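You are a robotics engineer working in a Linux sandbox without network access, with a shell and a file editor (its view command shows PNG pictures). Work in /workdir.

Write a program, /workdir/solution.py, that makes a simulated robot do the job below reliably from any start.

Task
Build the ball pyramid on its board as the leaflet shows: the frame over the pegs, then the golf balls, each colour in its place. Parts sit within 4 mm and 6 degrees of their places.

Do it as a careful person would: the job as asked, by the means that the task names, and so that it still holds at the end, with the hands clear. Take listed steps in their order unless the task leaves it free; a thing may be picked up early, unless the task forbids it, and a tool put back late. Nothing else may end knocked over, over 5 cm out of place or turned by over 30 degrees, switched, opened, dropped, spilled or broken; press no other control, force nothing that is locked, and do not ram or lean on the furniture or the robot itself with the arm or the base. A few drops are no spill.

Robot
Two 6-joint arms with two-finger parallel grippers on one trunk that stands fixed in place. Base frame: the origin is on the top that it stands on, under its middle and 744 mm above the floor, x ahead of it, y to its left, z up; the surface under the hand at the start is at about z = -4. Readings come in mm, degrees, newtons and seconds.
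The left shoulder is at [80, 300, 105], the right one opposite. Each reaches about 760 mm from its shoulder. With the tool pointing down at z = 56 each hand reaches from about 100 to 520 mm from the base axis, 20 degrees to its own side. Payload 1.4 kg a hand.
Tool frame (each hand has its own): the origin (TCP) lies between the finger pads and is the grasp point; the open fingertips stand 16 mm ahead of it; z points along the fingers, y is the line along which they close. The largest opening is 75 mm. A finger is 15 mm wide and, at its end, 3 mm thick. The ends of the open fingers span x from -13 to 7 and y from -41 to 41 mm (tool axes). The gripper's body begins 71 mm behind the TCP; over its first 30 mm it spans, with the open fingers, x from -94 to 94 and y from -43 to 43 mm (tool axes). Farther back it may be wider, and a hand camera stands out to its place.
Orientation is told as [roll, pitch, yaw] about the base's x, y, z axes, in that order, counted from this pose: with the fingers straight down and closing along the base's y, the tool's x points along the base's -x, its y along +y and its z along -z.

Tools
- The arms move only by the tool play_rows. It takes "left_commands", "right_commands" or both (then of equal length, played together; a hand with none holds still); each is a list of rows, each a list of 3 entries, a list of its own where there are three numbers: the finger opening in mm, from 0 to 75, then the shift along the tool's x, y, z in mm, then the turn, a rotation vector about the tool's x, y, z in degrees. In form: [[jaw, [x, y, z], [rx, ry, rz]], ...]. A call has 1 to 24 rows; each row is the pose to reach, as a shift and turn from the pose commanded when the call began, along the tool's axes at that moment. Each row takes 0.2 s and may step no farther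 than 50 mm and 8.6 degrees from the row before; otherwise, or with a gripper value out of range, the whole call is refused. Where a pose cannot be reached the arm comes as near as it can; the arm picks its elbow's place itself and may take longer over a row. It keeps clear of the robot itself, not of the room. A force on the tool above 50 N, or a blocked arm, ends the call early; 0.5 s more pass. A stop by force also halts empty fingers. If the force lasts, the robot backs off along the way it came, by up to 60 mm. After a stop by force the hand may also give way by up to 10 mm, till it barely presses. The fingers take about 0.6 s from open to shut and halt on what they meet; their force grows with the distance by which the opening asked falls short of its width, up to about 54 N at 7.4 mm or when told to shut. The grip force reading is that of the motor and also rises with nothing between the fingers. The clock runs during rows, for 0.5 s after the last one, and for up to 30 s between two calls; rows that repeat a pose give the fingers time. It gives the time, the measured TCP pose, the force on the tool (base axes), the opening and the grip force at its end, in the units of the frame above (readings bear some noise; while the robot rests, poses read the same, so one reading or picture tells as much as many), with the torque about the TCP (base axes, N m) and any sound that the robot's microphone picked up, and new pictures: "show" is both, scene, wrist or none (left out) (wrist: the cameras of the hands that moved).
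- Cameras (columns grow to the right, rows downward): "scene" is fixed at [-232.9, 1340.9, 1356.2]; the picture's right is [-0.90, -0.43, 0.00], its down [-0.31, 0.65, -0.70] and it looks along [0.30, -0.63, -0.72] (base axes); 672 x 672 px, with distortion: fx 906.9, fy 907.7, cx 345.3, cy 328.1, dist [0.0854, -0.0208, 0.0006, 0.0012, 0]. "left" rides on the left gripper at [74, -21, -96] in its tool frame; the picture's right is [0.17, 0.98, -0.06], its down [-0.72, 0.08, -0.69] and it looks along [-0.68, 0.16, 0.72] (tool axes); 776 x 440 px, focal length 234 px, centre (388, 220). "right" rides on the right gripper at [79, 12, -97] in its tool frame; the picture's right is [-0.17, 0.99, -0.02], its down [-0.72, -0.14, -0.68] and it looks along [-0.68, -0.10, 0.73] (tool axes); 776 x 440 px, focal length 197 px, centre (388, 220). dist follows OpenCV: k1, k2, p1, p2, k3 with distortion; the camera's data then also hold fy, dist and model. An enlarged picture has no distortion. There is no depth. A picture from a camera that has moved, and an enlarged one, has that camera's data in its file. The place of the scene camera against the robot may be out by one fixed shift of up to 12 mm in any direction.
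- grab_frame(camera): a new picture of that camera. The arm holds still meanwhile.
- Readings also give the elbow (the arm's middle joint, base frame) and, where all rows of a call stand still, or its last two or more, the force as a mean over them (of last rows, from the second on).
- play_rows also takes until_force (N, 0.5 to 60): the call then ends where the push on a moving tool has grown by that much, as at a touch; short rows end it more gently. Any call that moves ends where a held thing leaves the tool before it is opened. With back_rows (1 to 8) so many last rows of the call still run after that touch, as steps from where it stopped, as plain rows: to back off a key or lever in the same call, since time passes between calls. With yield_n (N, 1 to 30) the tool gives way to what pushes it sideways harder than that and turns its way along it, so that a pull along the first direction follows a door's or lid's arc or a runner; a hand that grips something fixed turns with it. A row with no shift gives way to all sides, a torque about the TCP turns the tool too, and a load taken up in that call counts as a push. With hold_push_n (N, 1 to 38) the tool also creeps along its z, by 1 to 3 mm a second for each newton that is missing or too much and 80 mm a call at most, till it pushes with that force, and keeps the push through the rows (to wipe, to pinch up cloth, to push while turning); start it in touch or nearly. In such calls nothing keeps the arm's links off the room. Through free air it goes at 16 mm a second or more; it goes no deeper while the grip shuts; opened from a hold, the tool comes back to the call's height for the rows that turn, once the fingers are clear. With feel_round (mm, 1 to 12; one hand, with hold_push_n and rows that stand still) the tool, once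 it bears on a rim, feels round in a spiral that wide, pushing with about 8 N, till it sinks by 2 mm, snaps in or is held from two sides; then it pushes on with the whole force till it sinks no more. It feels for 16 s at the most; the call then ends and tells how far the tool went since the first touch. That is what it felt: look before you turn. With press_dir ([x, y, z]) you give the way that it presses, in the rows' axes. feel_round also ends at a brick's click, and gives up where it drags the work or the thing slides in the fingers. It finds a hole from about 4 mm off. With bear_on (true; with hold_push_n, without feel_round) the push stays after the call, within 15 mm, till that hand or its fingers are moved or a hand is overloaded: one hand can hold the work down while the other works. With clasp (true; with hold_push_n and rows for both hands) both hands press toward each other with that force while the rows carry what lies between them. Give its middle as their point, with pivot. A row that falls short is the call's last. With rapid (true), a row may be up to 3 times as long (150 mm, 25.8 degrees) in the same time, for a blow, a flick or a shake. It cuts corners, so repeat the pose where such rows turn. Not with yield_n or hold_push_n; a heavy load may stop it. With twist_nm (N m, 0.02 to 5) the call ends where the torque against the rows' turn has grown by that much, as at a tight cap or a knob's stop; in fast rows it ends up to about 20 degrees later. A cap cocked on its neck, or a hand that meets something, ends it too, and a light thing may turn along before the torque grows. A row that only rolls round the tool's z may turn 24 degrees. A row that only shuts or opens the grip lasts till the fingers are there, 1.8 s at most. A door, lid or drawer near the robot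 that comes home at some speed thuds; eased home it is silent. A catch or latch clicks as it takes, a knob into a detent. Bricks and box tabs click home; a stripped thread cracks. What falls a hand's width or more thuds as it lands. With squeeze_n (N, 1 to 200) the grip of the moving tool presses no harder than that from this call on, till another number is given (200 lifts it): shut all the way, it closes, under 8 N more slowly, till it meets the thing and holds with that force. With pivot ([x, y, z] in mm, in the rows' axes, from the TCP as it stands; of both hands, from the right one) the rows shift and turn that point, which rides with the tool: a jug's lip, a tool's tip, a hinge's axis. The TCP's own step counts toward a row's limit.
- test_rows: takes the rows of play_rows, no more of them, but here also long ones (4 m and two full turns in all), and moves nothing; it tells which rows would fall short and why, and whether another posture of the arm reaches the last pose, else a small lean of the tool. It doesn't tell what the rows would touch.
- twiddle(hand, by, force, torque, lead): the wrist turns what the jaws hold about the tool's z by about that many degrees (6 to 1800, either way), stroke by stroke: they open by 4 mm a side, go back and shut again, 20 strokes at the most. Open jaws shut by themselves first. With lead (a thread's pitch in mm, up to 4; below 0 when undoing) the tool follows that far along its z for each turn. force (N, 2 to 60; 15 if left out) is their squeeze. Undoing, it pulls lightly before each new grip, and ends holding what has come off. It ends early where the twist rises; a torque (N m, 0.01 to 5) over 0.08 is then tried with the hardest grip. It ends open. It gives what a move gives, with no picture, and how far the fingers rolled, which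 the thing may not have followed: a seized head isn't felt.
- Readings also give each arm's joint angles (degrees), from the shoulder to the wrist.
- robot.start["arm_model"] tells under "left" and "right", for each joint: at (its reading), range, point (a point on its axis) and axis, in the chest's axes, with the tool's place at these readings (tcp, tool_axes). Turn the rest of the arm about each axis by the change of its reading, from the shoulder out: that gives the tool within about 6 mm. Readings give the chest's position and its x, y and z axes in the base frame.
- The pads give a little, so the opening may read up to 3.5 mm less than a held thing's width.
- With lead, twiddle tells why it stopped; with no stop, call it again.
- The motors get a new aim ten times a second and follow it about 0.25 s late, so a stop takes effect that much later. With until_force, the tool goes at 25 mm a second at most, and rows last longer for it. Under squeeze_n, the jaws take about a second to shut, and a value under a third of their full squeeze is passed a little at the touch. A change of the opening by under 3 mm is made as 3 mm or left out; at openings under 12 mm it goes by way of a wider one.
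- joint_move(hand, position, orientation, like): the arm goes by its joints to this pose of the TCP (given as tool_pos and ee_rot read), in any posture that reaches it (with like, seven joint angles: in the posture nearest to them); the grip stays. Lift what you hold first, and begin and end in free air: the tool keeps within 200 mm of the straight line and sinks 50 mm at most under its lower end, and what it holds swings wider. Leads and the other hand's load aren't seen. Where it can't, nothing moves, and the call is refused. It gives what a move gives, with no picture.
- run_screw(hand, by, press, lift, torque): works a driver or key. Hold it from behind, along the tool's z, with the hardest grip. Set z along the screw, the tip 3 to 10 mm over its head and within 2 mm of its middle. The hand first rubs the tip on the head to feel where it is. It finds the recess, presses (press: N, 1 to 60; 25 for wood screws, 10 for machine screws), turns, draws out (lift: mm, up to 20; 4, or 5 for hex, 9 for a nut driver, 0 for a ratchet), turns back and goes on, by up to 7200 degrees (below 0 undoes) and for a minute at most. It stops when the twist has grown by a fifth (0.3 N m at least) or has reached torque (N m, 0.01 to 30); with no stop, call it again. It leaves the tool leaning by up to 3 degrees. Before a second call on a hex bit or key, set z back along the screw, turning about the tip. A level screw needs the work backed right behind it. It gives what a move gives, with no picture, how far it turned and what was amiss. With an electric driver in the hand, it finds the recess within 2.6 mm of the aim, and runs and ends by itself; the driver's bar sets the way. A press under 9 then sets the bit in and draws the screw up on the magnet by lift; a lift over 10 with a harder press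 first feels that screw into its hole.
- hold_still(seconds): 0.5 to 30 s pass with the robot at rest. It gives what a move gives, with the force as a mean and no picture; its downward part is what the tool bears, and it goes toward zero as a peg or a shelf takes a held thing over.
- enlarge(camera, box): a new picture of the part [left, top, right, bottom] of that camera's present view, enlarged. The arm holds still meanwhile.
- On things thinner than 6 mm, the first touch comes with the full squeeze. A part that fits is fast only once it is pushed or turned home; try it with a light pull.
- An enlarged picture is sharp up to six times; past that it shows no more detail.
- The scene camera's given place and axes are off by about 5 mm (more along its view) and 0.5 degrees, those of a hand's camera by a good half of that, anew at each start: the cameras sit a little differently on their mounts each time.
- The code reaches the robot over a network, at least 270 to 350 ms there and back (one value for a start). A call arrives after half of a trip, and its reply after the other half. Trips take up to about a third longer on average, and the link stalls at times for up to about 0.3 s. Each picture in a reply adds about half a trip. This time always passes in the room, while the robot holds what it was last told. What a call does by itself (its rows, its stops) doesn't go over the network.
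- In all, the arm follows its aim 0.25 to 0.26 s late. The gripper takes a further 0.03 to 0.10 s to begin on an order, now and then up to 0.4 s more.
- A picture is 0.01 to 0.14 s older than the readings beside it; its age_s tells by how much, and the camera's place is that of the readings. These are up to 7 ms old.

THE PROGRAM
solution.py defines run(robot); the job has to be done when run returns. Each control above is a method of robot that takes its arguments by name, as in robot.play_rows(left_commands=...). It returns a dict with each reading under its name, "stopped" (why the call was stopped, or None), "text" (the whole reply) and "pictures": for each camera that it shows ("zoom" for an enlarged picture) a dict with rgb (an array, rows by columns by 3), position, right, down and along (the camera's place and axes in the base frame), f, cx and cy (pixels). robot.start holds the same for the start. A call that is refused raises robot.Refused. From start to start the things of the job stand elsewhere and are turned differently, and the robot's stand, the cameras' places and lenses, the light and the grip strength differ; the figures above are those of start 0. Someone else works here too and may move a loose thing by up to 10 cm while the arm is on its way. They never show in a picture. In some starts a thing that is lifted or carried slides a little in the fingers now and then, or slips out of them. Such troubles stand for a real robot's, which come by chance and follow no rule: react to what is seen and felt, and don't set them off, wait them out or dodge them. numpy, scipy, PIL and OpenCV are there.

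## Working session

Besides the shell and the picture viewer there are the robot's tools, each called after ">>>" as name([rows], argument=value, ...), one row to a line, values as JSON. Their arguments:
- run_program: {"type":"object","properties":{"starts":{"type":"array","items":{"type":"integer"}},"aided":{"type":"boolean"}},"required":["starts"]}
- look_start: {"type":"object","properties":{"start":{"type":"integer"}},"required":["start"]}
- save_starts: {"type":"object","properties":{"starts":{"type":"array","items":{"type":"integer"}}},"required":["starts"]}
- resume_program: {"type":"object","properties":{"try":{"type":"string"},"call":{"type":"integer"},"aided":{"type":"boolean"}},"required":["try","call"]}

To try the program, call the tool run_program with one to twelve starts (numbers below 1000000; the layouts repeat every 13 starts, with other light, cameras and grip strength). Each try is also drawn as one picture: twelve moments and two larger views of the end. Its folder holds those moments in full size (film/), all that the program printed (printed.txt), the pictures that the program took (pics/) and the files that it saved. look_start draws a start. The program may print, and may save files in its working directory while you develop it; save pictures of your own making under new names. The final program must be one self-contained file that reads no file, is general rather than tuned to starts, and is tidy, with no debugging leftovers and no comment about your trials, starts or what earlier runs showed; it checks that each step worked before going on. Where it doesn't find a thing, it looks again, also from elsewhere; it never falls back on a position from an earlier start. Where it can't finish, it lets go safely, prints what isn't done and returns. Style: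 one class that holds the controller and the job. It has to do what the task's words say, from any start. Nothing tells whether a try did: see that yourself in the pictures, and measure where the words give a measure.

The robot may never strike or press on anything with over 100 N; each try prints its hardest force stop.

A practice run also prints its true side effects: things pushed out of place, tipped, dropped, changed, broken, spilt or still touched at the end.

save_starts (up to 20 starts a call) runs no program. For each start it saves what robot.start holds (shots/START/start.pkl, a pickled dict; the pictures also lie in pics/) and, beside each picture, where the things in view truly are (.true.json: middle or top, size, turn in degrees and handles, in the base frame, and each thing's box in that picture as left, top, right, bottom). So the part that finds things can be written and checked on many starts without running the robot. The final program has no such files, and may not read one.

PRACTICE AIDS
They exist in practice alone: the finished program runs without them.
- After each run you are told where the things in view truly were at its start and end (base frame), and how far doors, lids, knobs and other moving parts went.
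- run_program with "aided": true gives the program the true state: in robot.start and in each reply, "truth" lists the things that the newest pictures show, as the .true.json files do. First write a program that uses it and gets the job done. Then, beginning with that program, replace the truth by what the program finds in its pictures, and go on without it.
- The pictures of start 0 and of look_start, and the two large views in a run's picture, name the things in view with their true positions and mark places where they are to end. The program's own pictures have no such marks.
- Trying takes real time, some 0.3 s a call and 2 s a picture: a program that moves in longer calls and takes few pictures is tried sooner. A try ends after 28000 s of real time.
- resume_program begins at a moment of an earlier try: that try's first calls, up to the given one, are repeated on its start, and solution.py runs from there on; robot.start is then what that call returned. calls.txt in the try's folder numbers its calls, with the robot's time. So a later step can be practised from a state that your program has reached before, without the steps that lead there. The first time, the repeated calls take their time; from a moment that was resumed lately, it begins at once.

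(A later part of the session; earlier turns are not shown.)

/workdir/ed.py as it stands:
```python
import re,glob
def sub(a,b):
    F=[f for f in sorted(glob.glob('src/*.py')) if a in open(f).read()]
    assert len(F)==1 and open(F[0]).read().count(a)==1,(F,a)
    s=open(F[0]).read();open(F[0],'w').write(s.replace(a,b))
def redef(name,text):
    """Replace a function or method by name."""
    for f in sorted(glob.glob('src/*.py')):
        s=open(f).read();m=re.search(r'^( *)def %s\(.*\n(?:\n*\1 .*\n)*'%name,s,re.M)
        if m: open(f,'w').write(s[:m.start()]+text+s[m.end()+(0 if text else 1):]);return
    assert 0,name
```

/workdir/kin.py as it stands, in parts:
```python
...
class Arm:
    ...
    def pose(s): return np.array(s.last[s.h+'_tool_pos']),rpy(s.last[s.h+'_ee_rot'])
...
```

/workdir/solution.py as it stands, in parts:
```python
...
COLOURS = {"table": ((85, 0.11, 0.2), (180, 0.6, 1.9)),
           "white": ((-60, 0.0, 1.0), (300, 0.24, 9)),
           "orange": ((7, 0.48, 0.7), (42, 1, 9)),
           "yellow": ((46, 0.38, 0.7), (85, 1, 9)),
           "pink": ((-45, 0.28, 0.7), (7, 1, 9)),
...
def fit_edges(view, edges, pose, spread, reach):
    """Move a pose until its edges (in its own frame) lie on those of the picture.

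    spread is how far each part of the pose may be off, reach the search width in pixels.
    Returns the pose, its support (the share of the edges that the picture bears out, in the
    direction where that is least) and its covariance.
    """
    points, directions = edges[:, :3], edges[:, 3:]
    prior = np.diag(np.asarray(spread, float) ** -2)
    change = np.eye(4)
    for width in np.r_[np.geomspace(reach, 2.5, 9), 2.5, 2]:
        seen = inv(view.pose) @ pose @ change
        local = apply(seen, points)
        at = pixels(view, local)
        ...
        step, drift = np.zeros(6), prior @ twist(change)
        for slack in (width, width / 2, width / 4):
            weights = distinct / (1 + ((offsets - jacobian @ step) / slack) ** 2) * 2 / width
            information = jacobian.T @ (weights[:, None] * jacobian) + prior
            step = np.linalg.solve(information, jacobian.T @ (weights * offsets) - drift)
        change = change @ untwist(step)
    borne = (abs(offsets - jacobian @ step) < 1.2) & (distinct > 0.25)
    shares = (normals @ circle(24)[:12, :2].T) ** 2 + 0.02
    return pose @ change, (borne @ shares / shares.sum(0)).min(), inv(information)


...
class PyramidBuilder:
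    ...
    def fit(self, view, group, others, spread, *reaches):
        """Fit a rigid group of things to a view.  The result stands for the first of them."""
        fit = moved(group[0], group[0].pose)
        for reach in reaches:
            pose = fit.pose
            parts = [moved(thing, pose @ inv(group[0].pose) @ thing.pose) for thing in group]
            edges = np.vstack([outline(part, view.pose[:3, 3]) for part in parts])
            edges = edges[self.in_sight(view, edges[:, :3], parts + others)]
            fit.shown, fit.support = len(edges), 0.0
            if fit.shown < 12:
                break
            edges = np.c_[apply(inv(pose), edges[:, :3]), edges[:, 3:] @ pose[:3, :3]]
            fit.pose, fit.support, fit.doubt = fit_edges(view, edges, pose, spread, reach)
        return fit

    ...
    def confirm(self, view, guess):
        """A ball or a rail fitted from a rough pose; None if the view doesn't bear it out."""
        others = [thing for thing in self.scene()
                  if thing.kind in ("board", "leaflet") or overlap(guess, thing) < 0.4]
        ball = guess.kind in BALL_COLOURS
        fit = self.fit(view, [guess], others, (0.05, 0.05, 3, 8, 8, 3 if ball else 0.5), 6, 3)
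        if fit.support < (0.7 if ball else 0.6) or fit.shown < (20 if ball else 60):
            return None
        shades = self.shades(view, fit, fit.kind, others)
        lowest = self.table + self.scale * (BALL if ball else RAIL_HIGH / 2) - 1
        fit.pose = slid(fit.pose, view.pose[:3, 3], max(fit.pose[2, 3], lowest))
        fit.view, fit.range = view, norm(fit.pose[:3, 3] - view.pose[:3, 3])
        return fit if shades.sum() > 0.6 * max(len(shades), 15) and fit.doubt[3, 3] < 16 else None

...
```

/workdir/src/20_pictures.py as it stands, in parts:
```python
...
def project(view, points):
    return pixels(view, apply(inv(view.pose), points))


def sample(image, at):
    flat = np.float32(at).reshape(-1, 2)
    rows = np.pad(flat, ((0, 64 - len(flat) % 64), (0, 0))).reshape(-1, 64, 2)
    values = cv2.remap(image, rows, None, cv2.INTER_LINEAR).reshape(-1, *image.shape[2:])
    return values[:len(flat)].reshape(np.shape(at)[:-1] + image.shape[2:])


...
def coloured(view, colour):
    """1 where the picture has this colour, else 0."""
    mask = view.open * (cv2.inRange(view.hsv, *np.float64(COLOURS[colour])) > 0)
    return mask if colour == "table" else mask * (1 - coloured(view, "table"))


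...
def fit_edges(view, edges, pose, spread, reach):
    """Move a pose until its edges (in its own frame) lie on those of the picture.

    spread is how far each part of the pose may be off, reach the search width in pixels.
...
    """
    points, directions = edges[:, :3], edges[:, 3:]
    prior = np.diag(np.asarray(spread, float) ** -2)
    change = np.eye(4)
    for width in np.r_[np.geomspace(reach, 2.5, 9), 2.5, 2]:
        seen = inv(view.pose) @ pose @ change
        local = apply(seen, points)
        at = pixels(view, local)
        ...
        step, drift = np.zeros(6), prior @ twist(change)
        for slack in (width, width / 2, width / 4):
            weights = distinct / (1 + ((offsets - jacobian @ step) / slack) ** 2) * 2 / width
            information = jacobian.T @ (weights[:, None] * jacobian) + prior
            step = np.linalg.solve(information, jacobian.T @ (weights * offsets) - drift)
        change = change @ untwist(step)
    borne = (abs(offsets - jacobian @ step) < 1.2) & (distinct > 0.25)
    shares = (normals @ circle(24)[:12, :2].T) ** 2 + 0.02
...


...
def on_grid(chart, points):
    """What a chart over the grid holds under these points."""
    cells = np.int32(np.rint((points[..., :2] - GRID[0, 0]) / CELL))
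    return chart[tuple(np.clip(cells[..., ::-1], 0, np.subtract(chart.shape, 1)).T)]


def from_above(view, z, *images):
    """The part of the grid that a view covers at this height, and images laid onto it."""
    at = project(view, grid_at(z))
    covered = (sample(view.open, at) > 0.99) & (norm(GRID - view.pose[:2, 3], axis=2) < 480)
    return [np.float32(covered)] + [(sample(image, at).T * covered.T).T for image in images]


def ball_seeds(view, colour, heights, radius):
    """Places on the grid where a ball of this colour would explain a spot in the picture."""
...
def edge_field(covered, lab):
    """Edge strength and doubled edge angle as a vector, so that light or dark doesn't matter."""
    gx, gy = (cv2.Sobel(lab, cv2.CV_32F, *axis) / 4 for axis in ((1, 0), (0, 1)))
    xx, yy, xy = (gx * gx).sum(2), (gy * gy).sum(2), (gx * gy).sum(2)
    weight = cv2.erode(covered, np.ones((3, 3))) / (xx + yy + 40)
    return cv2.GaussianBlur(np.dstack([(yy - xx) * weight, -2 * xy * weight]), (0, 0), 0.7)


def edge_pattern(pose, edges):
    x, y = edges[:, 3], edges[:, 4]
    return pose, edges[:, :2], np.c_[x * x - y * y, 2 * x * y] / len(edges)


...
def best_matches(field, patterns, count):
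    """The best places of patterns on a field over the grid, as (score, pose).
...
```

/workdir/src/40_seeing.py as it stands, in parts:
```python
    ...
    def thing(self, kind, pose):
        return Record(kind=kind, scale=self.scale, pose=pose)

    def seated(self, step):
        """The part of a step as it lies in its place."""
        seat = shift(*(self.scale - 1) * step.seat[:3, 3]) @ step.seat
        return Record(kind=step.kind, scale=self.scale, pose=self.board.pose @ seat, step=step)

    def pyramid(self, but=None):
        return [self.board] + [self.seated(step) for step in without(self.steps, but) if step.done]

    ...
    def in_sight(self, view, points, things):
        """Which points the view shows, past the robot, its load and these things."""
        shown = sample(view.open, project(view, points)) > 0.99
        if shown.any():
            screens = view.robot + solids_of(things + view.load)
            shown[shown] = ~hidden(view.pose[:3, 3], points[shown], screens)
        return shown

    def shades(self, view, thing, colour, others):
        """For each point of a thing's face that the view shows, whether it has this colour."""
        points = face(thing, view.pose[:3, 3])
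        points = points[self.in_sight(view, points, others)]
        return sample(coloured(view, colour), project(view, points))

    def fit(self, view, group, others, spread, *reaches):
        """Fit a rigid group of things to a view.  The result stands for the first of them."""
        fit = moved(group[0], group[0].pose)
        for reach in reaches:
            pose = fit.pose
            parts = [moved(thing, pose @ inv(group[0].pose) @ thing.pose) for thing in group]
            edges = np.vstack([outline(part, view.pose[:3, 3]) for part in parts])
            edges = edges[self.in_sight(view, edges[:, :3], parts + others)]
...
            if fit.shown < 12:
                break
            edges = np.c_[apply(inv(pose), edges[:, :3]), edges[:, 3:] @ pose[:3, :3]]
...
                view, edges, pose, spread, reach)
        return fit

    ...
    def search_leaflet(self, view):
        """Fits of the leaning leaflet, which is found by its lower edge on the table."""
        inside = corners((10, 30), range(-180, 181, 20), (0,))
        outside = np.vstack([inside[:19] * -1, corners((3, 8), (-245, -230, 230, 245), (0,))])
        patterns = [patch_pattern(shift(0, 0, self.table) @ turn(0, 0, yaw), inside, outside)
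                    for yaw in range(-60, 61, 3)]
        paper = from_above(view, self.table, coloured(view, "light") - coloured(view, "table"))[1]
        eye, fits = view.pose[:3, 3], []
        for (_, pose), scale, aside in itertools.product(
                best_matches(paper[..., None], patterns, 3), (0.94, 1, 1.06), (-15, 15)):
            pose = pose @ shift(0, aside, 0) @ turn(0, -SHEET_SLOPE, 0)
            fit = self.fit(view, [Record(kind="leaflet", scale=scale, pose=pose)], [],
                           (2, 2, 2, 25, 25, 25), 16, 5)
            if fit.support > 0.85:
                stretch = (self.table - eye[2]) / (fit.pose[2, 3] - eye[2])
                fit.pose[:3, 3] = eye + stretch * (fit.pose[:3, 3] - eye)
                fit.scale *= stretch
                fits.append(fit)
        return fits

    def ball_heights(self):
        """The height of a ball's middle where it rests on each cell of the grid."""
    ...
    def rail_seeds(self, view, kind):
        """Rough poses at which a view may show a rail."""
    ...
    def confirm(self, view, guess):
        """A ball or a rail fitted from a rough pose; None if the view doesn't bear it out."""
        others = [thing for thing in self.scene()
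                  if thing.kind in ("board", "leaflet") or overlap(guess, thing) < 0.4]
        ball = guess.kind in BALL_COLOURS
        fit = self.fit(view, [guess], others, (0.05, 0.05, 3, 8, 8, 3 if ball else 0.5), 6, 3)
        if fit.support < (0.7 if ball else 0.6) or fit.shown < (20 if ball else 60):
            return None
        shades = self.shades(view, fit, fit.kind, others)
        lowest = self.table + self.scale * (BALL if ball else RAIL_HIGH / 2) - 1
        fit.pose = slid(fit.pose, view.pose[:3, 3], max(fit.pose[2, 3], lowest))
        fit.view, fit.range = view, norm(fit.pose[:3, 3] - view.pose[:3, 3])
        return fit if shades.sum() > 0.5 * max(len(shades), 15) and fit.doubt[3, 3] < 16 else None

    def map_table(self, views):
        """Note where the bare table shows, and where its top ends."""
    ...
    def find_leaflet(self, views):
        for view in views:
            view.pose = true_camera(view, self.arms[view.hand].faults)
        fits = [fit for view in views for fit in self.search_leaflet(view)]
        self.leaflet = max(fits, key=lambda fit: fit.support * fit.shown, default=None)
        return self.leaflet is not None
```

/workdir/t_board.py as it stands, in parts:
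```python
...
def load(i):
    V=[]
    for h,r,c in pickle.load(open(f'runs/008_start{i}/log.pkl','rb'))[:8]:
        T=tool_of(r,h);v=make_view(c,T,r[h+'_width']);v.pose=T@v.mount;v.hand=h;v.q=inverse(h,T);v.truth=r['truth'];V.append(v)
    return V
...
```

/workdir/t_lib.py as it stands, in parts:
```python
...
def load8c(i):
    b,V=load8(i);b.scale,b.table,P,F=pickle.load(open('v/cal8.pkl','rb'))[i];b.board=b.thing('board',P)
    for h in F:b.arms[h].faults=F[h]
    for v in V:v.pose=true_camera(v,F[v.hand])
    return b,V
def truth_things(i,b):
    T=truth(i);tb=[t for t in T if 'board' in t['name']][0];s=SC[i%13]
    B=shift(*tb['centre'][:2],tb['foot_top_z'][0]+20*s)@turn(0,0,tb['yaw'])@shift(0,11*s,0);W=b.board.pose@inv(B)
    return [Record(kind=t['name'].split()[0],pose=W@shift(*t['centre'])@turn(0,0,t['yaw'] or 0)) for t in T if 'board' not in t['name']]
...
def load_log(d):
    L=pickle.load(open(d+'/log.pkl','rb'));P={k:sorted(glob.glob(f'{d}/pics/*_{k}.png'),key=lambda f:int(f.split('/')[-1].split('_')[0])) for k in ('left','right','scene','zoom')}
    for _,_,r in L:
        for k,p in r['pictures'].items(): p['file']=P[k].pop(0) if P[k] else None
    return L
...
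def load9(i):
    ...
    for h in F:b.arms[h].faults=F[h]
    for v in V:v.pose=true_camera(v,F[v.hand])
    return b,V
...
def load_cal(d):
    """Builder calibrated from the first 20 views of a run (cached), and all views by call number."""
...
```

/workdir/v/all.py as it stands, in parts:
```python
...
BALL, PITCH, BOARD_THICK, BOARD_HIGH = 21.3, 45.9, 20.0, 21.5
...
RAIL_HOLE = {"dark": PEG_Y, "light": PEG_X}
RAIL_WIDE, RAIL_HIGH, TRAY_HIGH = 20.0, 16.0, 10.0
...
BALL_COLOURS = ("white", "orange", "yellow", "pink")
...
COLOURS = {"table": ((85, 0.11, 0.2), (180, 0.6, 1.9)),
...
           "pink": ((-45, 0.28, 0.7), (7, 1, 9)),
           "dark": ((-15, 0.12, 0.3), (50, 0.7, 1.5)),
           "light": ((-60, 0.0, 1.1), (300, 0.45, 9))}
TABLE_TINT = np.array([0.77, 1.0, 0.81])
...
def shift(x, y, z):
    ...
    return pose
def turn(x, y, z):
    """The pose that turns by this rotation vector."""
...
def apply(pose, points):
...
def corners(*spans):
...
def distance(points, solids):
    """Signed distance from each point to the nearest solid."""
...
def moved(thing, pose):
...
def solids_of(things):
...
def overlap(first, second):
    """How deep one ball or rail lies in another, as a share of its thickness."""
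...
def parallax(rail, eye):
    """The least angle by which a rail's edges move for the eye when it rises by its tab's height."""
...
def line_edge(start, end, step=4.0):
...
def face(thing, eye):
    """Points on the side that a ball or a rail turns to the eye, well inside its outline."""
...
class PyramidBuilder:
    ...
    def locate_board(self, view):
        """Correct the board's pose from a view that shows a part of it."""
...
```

View /workdir/v/a.png

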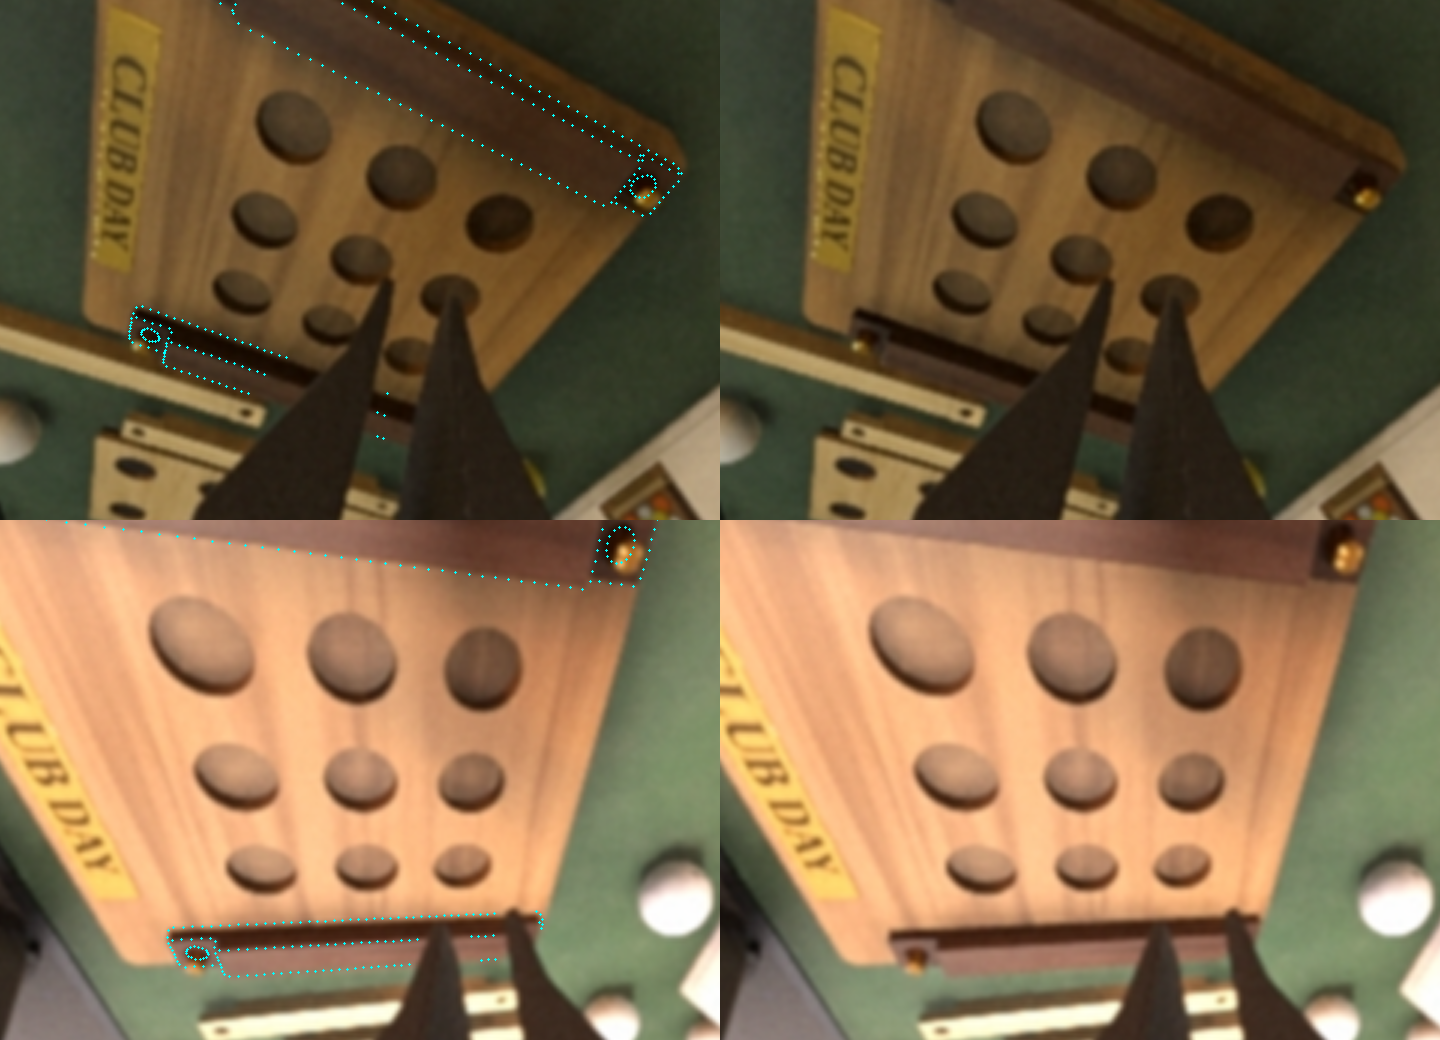

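```bash
cd /workdir && cat > v/e2.py <<'E'
exec(open('ed.py').read())
sub('''    Returns the pose, its support (the share of the edges that the picture bears out, in the
    direction where that is least) and its covariance.''','''    Returns the pose, its covariance, its support (the share of the edges that the picture bears
    out, in the direction where that is least) and that share over all directions.''')
sub("return pose @ change, (borne @ shares / shares.sum(0)).min(), inv(information)","return pose @ change, inv(information), (borne @ shares / shares.sum(0)).min(), borne.mean()")
sub("fit.shown, fit.support = len(edges), 0.0","fit.shown, fit.support, fit.overall = len(edges), 0.0, 0.0")
sub("            fit.pose, fit.support, fit.doubt = fit_edges(view, edges, pose, spread, reach)","""            fit.pose, fit.doubt, fit.support, fit.overall = fit_edges(
                view, edges, pose, spread, reach)""")
sub('''"white": ((-60, 0.0, 1.0), (300, 0.24, 9)),
           "orange": ((7, 0.48, 0.7), (42, 1, 9)),
           "yellow": ((46, 0.38, 0.7), (85, 1, 9)),''','''"white": ((-60, 0.0, 0.85), (300, 0.34, 9)),
           "orange": ((7, 0.48, 0.7), (43, 1, 9)),
           "yellow": ((43, 0.38, 0.7), (85, 1, 9)),''')
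sub("shades.sum() > 0.6 * max","shades.sum() > 0.5 * max")
E
python3 v/e2.py && cat > t_fp.py <<'E'
from t_lib import *
R=[]
def sets():
    for i in range(1,13): yield ('8',i)+load8c(i)
    for i in (13,14,16,17,18,7,8,9): yield ('9',i)+load9(i)
    for i in (26,27,28,29,35,36):
        b,V=load_cal(f'runs/011_start{i}');V=list(V.values())[:20];yield '11',i,b,V
k=int(sys.argv[1])
for j,(run,i,b,V) in enumerate(sets()):
    if j%2!=k: continue
    T=truth_things(i,b);b.find_leaflet(V[:8]);b.map_table(V);H=b.ball_heights()
    for n,v in enumerate(V):
        G=[b.thing(c,shift(*s)) for c in BALL_COLOURS for s in ball_seeds(v,c,H,b.scale*BALL)]+[b.thing(c,p) for c in RAIL_HOLE for p in b.rail_seeds(v,c)]
        for g in G:
            f=on_grid(b.top,g.pose[:3,3]) and b.confirm(v,g)
            if not f or overlap(f,b.board)>.4: continue
            t=min(T,key=lambda t:norm((t.pose-f.pose)[:2,3]));P=face(f,v.pose[:3,3]);P=P[b.in_sight(v,P,[b.board])]
            R.append(dict(run=run,i=i,n=n,kind=f.kind,sup=f.support,all=f.overall,shown=f.shown,col=b.shades(v,f,f.kind,[b.board]).mean(),range=f.range,near=t.kind,d=norm((t.pose-f.pose)[:2,3]),p=f.pose[:3,3],hsv=np.median(sample(v.hsv,project(v,P)),axis=0),onb=bool(distance(f.pose[:3,3]*[1,1,0],solids_of([b.board]))<0)))
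pickle.dump(R,open(f'v/fp{k}.pkl','wb'))
E
(OMP_NUM_THREADS=1 python3 t_fp.py 0; OMP_NUM_THREADS=1 python3 t_fp.py 1) 2>&1 | tail -5; ls -la v/fp*
```

```text
                              ~~~~~~~^^^^^^^^^^^^^
  File "v/all.py", line 92, in untwist
    return shift(*six[3:]) @ turn(*six[:3])
           ~~~~~^^^^^^^^^^
TypeError: shift() missing 3 required positional arguments: 'x', 'y', and 'z'ls: cannot access 'v/fp*': No such file or directory
```

```bash
cd /workdir && python3 - <<'E'
import pickle,numpy as np
for f in ('v/cal8.pkl','v/cal9.pkl'):
    C=pickle.load(open(f,'rb'))
    for i in C:
        F=C[i][3]
        for h in F: F[h]=np.r_[F[h],np.zeros(21-len(F[h]))]
    pickle.dump(C,open(f,'wb'))
E
export OMP_NUM_THREADS=1; time (python3 t_fp.py 0; python3 t_fp.py 1) 2>&1 | tail -5; ls -la v/fp*
```

```text
-rw-r--r-- 1 agent agent 275015 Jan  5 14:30 v/fp0.pkl
-rw-r--r-- 1 agent agent 269854 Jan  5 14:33 v/fp1.pkl
real	5m53.259s
user	5m51.403s
sys	0m9.632s
```

```bash
cd /workdir && cat > t_x.py <<'E'
import pickle,numpy as np
np.set_printoptions(precision=2,suppress=True,linewidth=200)
R=pickle.load(open('v/fp0.pkl','rb'))+pickle.load(open('v/fp1.pkl','rb'))
for k in ('dark','light','white','orange','yellow','pink'):
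    T=[r for r in R if r['kind']==k and r['near']==k and r['d']<30]
    print(k,len(T),*[f"{c} {np.percentile([r[c] for r in T],[2,10,50])}" for c in ('sup','all','shown','col')],'hsv',*np.percentile([r['hsv'] for r in T],[1,99],axis=0))
    F=[r for r in R if r['kind']==k and not(r['near']==k and r['d']<30) and (k in('dark','light') or r['d']<30 or r['onb'] or sum(np.linalg.norm(r['p']-o['p'])<25 for o in R if o['kind']==k and o['i']%13==r['i']%13)<3)]
    for r in F[:14]: print('    ',r['run'],r['i'],r['n'],'sup %.2f all %.2f sh %d col %.2f rg %d'%(r['sup'],r['all'],r['shown'],r['col'],r['range']),r['near'],round(r['d']),r['p'].round(),r['hsv'],r['onb'])
    print('    ',len(F))
E
python3 t_x.py
```

```text
dark 309 sup [0.61 0.66 0.79] all [0.78 0.85 0.91] shown [118.48 140.8  207.  ] col [0.97 1.   1.  ] hsv [16.31  0.2   0.63] [39.31  0.54  1.34]
     0
light 395 sup [0.64 0.71 0.85] all [0.75 0.82 0.93] shown [123.88 148.   202.  ] col [0.77 1.   1.  ] hsv [35.88  0.08  1.48] [145.33   0.38   2.76]
     8 3 4 sup 0.62 all 0.62 sh 203 col 0.89 rg 403 white 101 [ 312. -159.    2.] [43.64  0.21  1.97] False
     11 28 5 sup 0.61 all 0.68 sh 171 col 1.00 rg 397 white 37 [ 293. -162.    1.] [39.53  0.36  2.13] False
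     11 35 0 sup 0.92 all 0.94 sh 161 col 0.99 rg 399 dark 9 [219.   0.   4.] [17.85  0.2   1.32] False
     3
white 509 sup [0.73 0.84 1.  ] all [0.81 0.9  1.  ] shown [27.  40.8 48. ] col [0.82 0.91 1.  ] hsv [35.63  0.03  1.49] [228.5    0.16   2.85]
     0
orange 436 sup [0.9 1.  1. ] all [0.96 1.   1.  ] shown [26.7 38.  48. ] col [0.8  0.91 0.99] hsv [18.91  0.59  1.41] [32.98  0.92  2.86]
     0
yellow 233 sup [0.83 1.   1.  ] all [0.92 1.   1.  ] shown [24.28 34.2  48.  ] col [0.73 0.85 1.  ] hsv [54.31  0.49  1.27] [69.47  0.89  2.56]
     8 11 6 sup 1.00 all 1.00 sh 48 col 1.00 rg 412 orange 84 [ 495. -436.   16.] [63.13  0.7   1.93] False
     8 11 7 sup 1.00 all 1.00 sh 48 col 1.00 rg 476 orange 85 [ 495. -436.   16.] [63.75  0.66  1.87] False
     8 4 7 sup 1.00 all 1.00 sh 48 col 0.98 rg 456 white 213 [ 285. -769.   19.] [58.18  0.77  1.96] False
     8 6 7 sup 1.00 all 1.00 sh 48 col 0.97 rg 457 white 175 [ 396. -723.   14.] [60.17  0.67  2.54] False
     9 17 7 sup 1.00 all 1.00 sh 48 col 1.00 rg 456 white 214 [ 279. -766.   20.] [66.2   0.79  2.31] False
     5Traceback (most recent call last):
  File "/workdir/t_x.py", line 6, in <module>
    print(k,len(T),*[f"{c} {np.percentile([r[c] for r in T],[2,10,50])}" for c in ('sup','all','shown','col')],'hsv',*np.percentile([r['hsv'] for r in T],[1,99],axis=0))
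                            ~~~~~~~~~~~~~^^^^^^^^^^^^^^^^^^^^^^^^^^^^^
    return _quantile_unchecked(
        a, q, axis, out, overwrite_input, method, keepdims, weights)
    return _ureduce(a,
                    func=_quantile_ureduce_func,
    ...<5 lines>...
                    overwrite_input=overwrite_input,
                    method=method)
    r = func(a, **kwargs)
    result = _quantile(arr,
                       quantiles=q,
    ...<2 lines>...
                       out=out,
                       weights=wgt)
    slices_having_nans = np.isnan(arr[-1, ...])
                                  ~~~^^^^^^^^^
IndexError: index -1 is out of bounds for axis 0 with size 0
```

```bash
cd /workdir; ls -d runs/010*; cat > t_rail.py <<'E'
from t_lib import *
R=[]
for d in sys.argv[1:]:
    b,V=load_cal(d);L=load_log(d);P0=b.board.pose
    for n,v in list(V.items())[20:]:
        T=[x for x in L[n][2].get('truth') or [] if 'rail' in x['name']]
        if L[n][2][v.hand+'_width']>15 or any('golf' in x['name'] and norm(np.array(x['centre'][:2])-P0[:2,3])<80 for x in L[n][2].get('truth') or []): continue
        b.board.pose=P0;H=[]
        for s in b.steps[:4]:
            o=min((np.array(x['centre'])-b.seated(s).pose[:3,3] for x in T if s.kind in x['name']),key=norm,default=np.full(3,99));s.done=norm(o)<15;H.append(o[2]+b.seated(s).pose[2,3] if s.done else -1)
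        if not any(s.done for s in b.steps) or not b.locate_board(v): continue
        for step,h in zip(b.steps[:4],H):
            rail,fits=b.seated(step),[]
            for first, second in corners((0, 8, 15), (0, 8, 15)):
                slope = np.degrees((first - second) / 2 / RAIL_HOLE[step.kind])
                guess = moved(rail, rail.pose @ shift(0, 0, (first + second) / 2) @ turn(0, slope, 0))
                fits.append(b.fit(v, [guess], b.pyramid(but=step),(0.05, 0.3, 0.1, 0.5, 0.2, 0.3), 2.5))
            R.append((d[5:],n,step.kind,round(h,1),round(parallax(rail,v.pose[:3,3]),2),fits[0].shown,round(fits[0].overall,2),round(max(f.overall for f in fits[1:]),2),round(fits[0].support,2),round(max(f.support for f in fits[1:]),2)))
    del V
for r in R:
    if r[3]>0 and r[4]>.45 and r[5]>30: print(*r)
A=np.array([r[4:] for r in R if r[3]<0 and r[5]>60 and r[4]>.45]);print('absent',len(A),A.max(0))
E
OMP_NUM_THREADS=1 python3 t_rail.py runs/011_start2[6789] runs/011_start35 | cut -c10- | paste - - | head -60
```

```text
runs/010_start10
runs/010_start13
runs/010_start17
runs/010_start9
26 88 dark 25.0 0.99 99 0.91 0.67 0.7 0.65	26 90 dark 25.0 0.49 181 0.91 0.72 0.87 0.54
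26 90 dark 25.0 1.12 85 0.89 0.65 0.7 0.62	26 133 dark 25.0 0.65 144 0.88 0.63 0.65 0.57
26 133 dark 25.0 0.48 144 0.92 0.74 0.84 0.71	26 133 light 26.0 1.05 162 0.98 0.51 0.89 0.39
26 133 light 26.0 0.59 181 0.94 0.78 0.93 0.48	26 136 dark 25.0 0.63 141 0.94 0.51 0.91 0.46
26 136 light 26.0 0.77 170 0.95 0.7 0.94 0.68	26 136 light 26.0 0.98 114 0.96 0.52 0.95 0.48
27 92 dark 25.0 0.9 113 0.81 0.66 0.71 0.65	27 95 dark 25.0 1.08 56 0.91 0.78 0.81 0.75
27 100 dark 25.0 0.59 194 0.82 0.53 0.53 0.47	27 102 dark 25.0 0.57 87 0.84 0.73 0.57 0.57
27 102 dark 25.0 0.59 61 0.77 0.78 0.55 0.51	27 112 dark 25.0 0.55 75 0.73 0.76 0.42 0.5
27 118 dark 25.0 1.01 178 0.83 0.35 0.81 0.29	27 120 dark 25.0 0.56 113 0.92 0.58 0.78 0.56
27 120 dark 25.0 1.03 194 0.85 0.54 0.77 0.46	27 147 dark 25.0 0.59 161 0.9 0.63 0.73 0.59
27 149 dark 25.0 0.58 86 0.84 0.73 0.57 0.57	27 149 dark 25.0 0.6 61 0.77 0.76 0.55 0.46
27 159 dark 25.0 0.55 75 0.81 0.84 0.64 0.69	27 163 dark 25.0 0.76 164 0.92 0.58 0.78 0.54
27 163 dark 25.0 1.04 152 0.82 0.5 0.8 0.45	27 165 dark 25.0 0.6 157 0.86 0.5 0.68 0.44
27 165 light 26.0 0.93 181 0.94 0.43 0.86 0.41	27 171 dark 25.0 0.59 156 0.88 0.59 0.62 0.58
27 171 dark 25.0 0.58 102 0.86 0.69 0.55 0.49	27 181 dark 25.0 0.48 101 0.79 0.74 0.46 0.53
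27 189 dark 25.0 0.65 166 0.91 0.6 0.79 0.53	27 189 dark 25.0 1.04 94 0.73 0.54 0.69 0.48
27 191 dark 25.0 0.51 159 0.89 0.71 0.78 0.64	27 191 light 26.0 0.88 181 0.94 0.43 0.92 0.35
27 195 dark 25.0 0.55 157 0.95 0.68 0.88 0.63	27 197 dark 25.0 0.6 158 0.89 0.61 0.64 0.58
27 197 dark 25.0 0.55 128 0.9 0.67 0.57 0.58	27 213 dark 25.0 1.01 35 0.83 0.61 0.8 0.54
27 213 light 26.0 0.63 180 0.89 0.81 0.88 0.79	27 215 dark 25.0 0.66 139 0.91 0.5 0.79 0.48
27 215 light 26.0 0.86 156 0.94 0.38 0.93 0.35	27 233 dark 25.0 0.68 96 0.97 0.67 0.88 0.65
27 233 dark 25.0 0.48 144 0.93 0.77 0.89 0.73	27 233 light 26.0 1.08 157 0.97 0.52 0.92 0.41
27 233 light 26.0 0.63 119 0.97 0.84 0.97 0.8	27 235 dark 25.0 0.67 141 0.84 0.45 0.59 0.39
27 235 light 26.0 0.71 160 0.97 0.81 0.96 0.74	27 235 light 26.0 1.03 168 0.88 0.42 0.88 0.37
28 86 dark 21.0 1.07 84 0.77 0.65 0.53 0.54	28 86 dark 21.0 0.64 181 0.9 0.65 0.77 0.43
28 88 dark 21.0 1.06 123 0.93 0.59 0.76 0.57	28 101 dark 21.0 0.54 183 0.85 0.57 0.57 0.55
28 101 dark 21.0 0.61 188 0.82 0.48 0.59 0.45	28 107 dark 21.0 0.51 79 0.77 0.62 0.61 0.59
28 110 dark 21.0 0.48 185 0.89 0.75 0.77 0.61	28 110 dark 21.0 1.01 111 0.91 0.65 0.73 0.62
28 113 dark 21.0 0.47 183 0.92 0.61 0.76 0.58	28 125 dark 21.0 0.53 183 0.86 0.58 0.57 0.57
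28 125 dark 21.0 0.61 188 0.82 0.49 0.6 0.48	28 132 dark 21.0 1.02 130 0.95 0.57 0.83 0.52
28 141 dark 21.0 0.47 190 0.79 0.36 0.56 0.31	28 145 dark 21.0 0.59 84 0.68 0.62 0.2 0.29
28 145 dark 21.0 0.58 127 0.77 0.58 0.34 0.38	28 151 dark 21.0 0.48 68 0.94 0.54 0.93 0.5
28 154 dark 21.0 1.04 177 0.89 0.48 0.67 0.47	28 157 dark 21.0 0.46 200 0.9 0.64 0.8 0.63
28 167 dark 21.0 0.59 202 0.89 0.55 0.78 0.5	28 169 dark 21.0 0.58 118 0.8 0.58 0.28 0.39
28 169 dark 21.0 0.59 190 0.79 0.49 0.48 0.45	28 176 dark 21.0 0.89 173 0.9 0.48 0.62 0.43
28 176 dark 21.0 1.06 182 0.91 0.44 0.73 0.38	28 225 dark 21.0 0.54 141 0.95 0.78 0.94 0.75
28 225 dark 21.0 0.57 59 0.92 0.82 0.88 0.77	28 225 light 21.0 1.07 62 0.97 0.88 0.96 0.85
28 225 light 21.0 0.67 181 0.88 0.75 0.86 0.61	28 227 dark 21.0 0.7 115 0.9 0.75 0.67 0.7
28 227 light 21.0 0.54 158 0.96 0.89 0.93 0.83	28 227 light 21.0 0.97 170 0.94 0.53 0.79 0.52
29 84 dark 22.0 1.04 178 0.94 0.55 0.77 0.48	29 84 dark 22.0 0.59 137 0.9 0.62 0.78 0.58
29 87 dark 22.0 1.11 32 0.75 0.52 0.71 0.43	29 123 dark 22.0 0.77 71 0.97 0.95 0.93 0.92
29 123 light 22.0 1.01 108 0.9 0.68 0.88 0.62	29 125 dark 22.0 0.68 144 0.99 0.68 0.98 0.62
29 125 light 22.0 1.01 151 0.97 0.59 0.83 0.58	29 128 dark 22.0 0.53 127 0.98 0.69 0.98 0.63
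29 138 dark 22.0 0.59 151 0.9 0.62 0.84 0.58	29 138 dark 22.0 0.6 128 0.97 0.52 0.96 0.44
29 147 dark 22.0 0.67 115 0.97 0.67 0.95 0.65	29 147 dark 22.0 0.69 72 0.97 0.9 0.96 0.87
29 147 light 22.0 1.13 136 0.82 0.56 0.8 0.53	29 149 dark 22.0 0.47 144 0.85 0.67 0.61 0.59
29 149 dark 22.0 0.66 93 0.91 0.75 0.83 0.7	29 149 light 22.0 0.55 138 0.96 0.82 0.95 0.79
29 149 light 22.0 1.06 167 0.97 0.57 0.83 0.47	35 88 dark 26.0 1.07 130 0.9 0.64 0.66 0.6
35 88 dark 26.0 0.5 184 0.89 0.71 0.74 0.56	35 90 dark 26.0 1.09 132 0.94 0.58 0.77 0.54
35 94 dark 26.0 0.59 187 0.76 0.44 0.39 0.32	35 94 dark 26.0 0.5 185 0.8 0.59 0.47 0.43
35 108 dark 26.0 0.46 75 0.81 0.83 0.59 0.66	35 110 dark 26.0 0.55 69 0.72 0.7 0.59 0.53
35 110 dark 26.0 0.58 31 0.71 0.7 0.67 0.64	35 112 dark 26.0 0.91 180 0.93 0.39 0.8 0.37
35 112 dark 26.0 1.05 97 0.89 0.71 0.68 0.61	35 155 dark 26.0 0.7 96 0.98 0.72 0.98 0.72
35 155 light 26.0 1.01 94 0.97 0.79 0.93 0.78	35 155 light 26.0 0.74 153 0.97 0.74 0.94 0.72
35 157 dark 26.0 0.78 89 0.94 0.74 0.9 0.61	35 157 light 26.0 0.56 141 0.94 0.9 0.85 0.81
35 157 light 26.0 1.01 170 0.84 0.65 0.8 0.45	 [  1.03 183.     0.55   0.45   0.51   0.37]
```

```bash
cd /workdir && cat > v/e3.py <<'E'
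exec(open('ed.py').read())
sub('''"dark": ((-15, 0.12, 0.3), (50, 0.7, 1.5)),
           "light": ((-60, 0.0, 1.1), (300, 0.45, 9))}''','''"dark": ((-15, 0.12, 0.3), (50, 0.7, 1.5)),
           "light": ((26, 0.0, 1.1), (300, 0.48, 9))}''')
sub('''        paper = from_above(view, self.table, coloured(view, "light") - coloured(view, "table"))[1]
''','''        bright = np.maximum(coloured(view, "white"), coloured(view, "light"))
        paper = from_above(view, self.table, bright - coloured(view, "table"))[1]
''')
sub('''        if fit.support < (0.7 if ball else 0.6) or fit.shown < (20 if ball else 60):
            return None''','''        least = (20, 0.7, 0.82) if ball else (60, 0.5, 0.74)
        if np.less((fit.shown, fit.support, fit.overall), least).any():
            return None''')
E
python3 v/e3.py; cat > t_x.py <<'E'
from t_lib import *
def seeds2(self, view, kind):
    level = shift(0, 0, self.table + self.scale * RAIL_HIGH / 2)
    covered, lab, mask = from_above(view, self.table + self.scale * RAIL_HIGH, view.lab, coloured(view, kind))
    half=RAIL_HOLE[kind]+(10 if kind=='light' else -10.4)
    top=corners((-half,half),(-10,10),(0,))[[0,1,3,2,0]]*self.scale
    patterns=[]
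    for yaw in range(0,180,3):
        pose=level@turn(0,0,yaw);C=apply(pose,top)
        E=np.vstack([line_edge(a,b,norm(b-a)/n) for a,b,n in zip(C,C[1:],(4.5,12.5,4.5,12.5))])
        _,P,W=edge_pattern(pose,E);I=apply(pose,corners(np.linspace(5-half,half-5,9),(-5,5),(0,))*self.scale)[:,:2]
        patterns.append((pose,np.vstack([P,I]),np.vstack([np.c_[W,0*W[:,0]],np.tile([0,0,1/len(I)],(len(I),1))])))
    return [(s,p) for s,p in best_matches(np.dstack([edge_field(covered,lab),mask]),patterns,6)]
def sets():
    for i in (1,3,5,11): yield ('8',i)+load8c(i)
    for i in (14,): yield ('9',i)+load9(i)
    for i in (27,):
        b,V=load_cal(f'runs/011_start{i}');V=list(V.values())[:8];yield '11',i,b,V
for run,i,b,V in sets():
    T=[t for t in truth_things(i,b) if t.kind in RAIL_HOLE];out={};tt=[0,0]
    for n,v in enumerate(V[:8]):
        for kind in RAIL_HOLE:
            t0=time.time();A=[(0,p) for p in b.rail_seeds(v,kind)];t1=time.time();B=seeds2(b,v,kind);tt[0]+=t1-t0;tt[1]+=time.time()-t1
            for m,S in enumerate((A,B)):
                got=set()
                for r,(s,p) in enumerate(S):
                    f=b.confirm(v,b.thing(kind,p))
                    if f and overlap(f,b.board)<.4:
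                        t=min(T,key=lambda t:norm((t.pose-f.pose)[:2,3]));key=(kind,*np.int32((t if norm((t.pose-f.pose)[:2,3])<30 else f).pose[:2,3]/20).tolist(),bool(norm((t.pose-f.pose)[:2,3])<30))
                        if key not in got: out.setdefault(key,[[],[]])[m].append(n if not m else '%d:%d:%.2f'%(n,r,s));got.add(key)
    print(run,i,np.array(tt))
    for k,o in sorted(out.items()): print('  ',k,o[0],*o[1])
E
OMP_NUM_THREADS=1 python3 t_x.py
```

```text
8 1 [1.17 2.19]
   ('dark', 5, -6, True) [1, 5] 1:0:1.60 5:3:1.56
   ('dark', 14, 4, True) [1, 4, 5] 4:1:1.38 5:2:1.56
   ('light', 14, 1, True) [1, 5] 1:0:1.84 5:0:1.84
   ('light', 22, -15, True) [4, 6] 6:0:1.56
8 3 [1.15 2.14]
   ('dark', 16, 1, True) [1, 5] 5:0:1.65
   ('dark', 19, 23, True) [0, 2] 0:0:1.60 1:2:1.53
   ('light', 10, 5, True) [1, 5] 1:1:1.80 5:0:1.79
   ('light', 18, 20, True) [0, 1, 2] 0:0:1.86 1:0:1.85 2:0:1.84
8 5 [1.23 2.16]
   ('dark', 15, 22, True) [0, 2] 0:1:1.47 2:5:1.34
   ('dark', 16, 24, True) [2] 2:0:1.54
   ('light', 12, 2, True) [1, 5] 1:0:1.85 5:0:1.84
   ('light', 14, 5, True) [1, 4, 5] 1:1:1.84 4:0:1.47 5:1:1.83
8 11 [1.06 2.08]
   ('dark', 15, -4, True) [0, 1, 5] 0:0:1.41 1:0:1.50 5:2:1.46
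   ('dark', 15, -1, True) [0, 1, 4, 5] 4:5:1.12 5:4:1.38
   ('light', 17, -23, True) [4, 6, 7] 4:5:1.38 6:0:1.81 7:5:1.19
   ('light', 17, -21, True) [4, 5, 6] 4:0:1.70 5:1:1.54 6:1:1.74
9 14 [1.17 2.11]
   ('dark', 5, -6, True) [0, 4] 0:2:1.40
   ('dark', 14, 4, True) [0, 4, 5] 0:1:1.42 4:2:1.58 5:3:1.10
   ('light', 14, 1, True) [0, 4] 0:0:1.77 4:0:1.83
   ('light', 22, -15, True) [5, 6] 6:0:1.42
11 27 [1.11 2.1 ]
   ('dark', 5, -6, True) [0, 4] 0:5:1.24 4:3:1.55
   ('dark', 14, 4, True) [0, 4, 5] 0:3:1.41 4:2:1.58 5:3:1.12
   ('light', 14, 1, True) [0, 4] 0:0:1.78 4:0:1.84
   ('light', 22, -15, True) [5] 5:0:1.76
```

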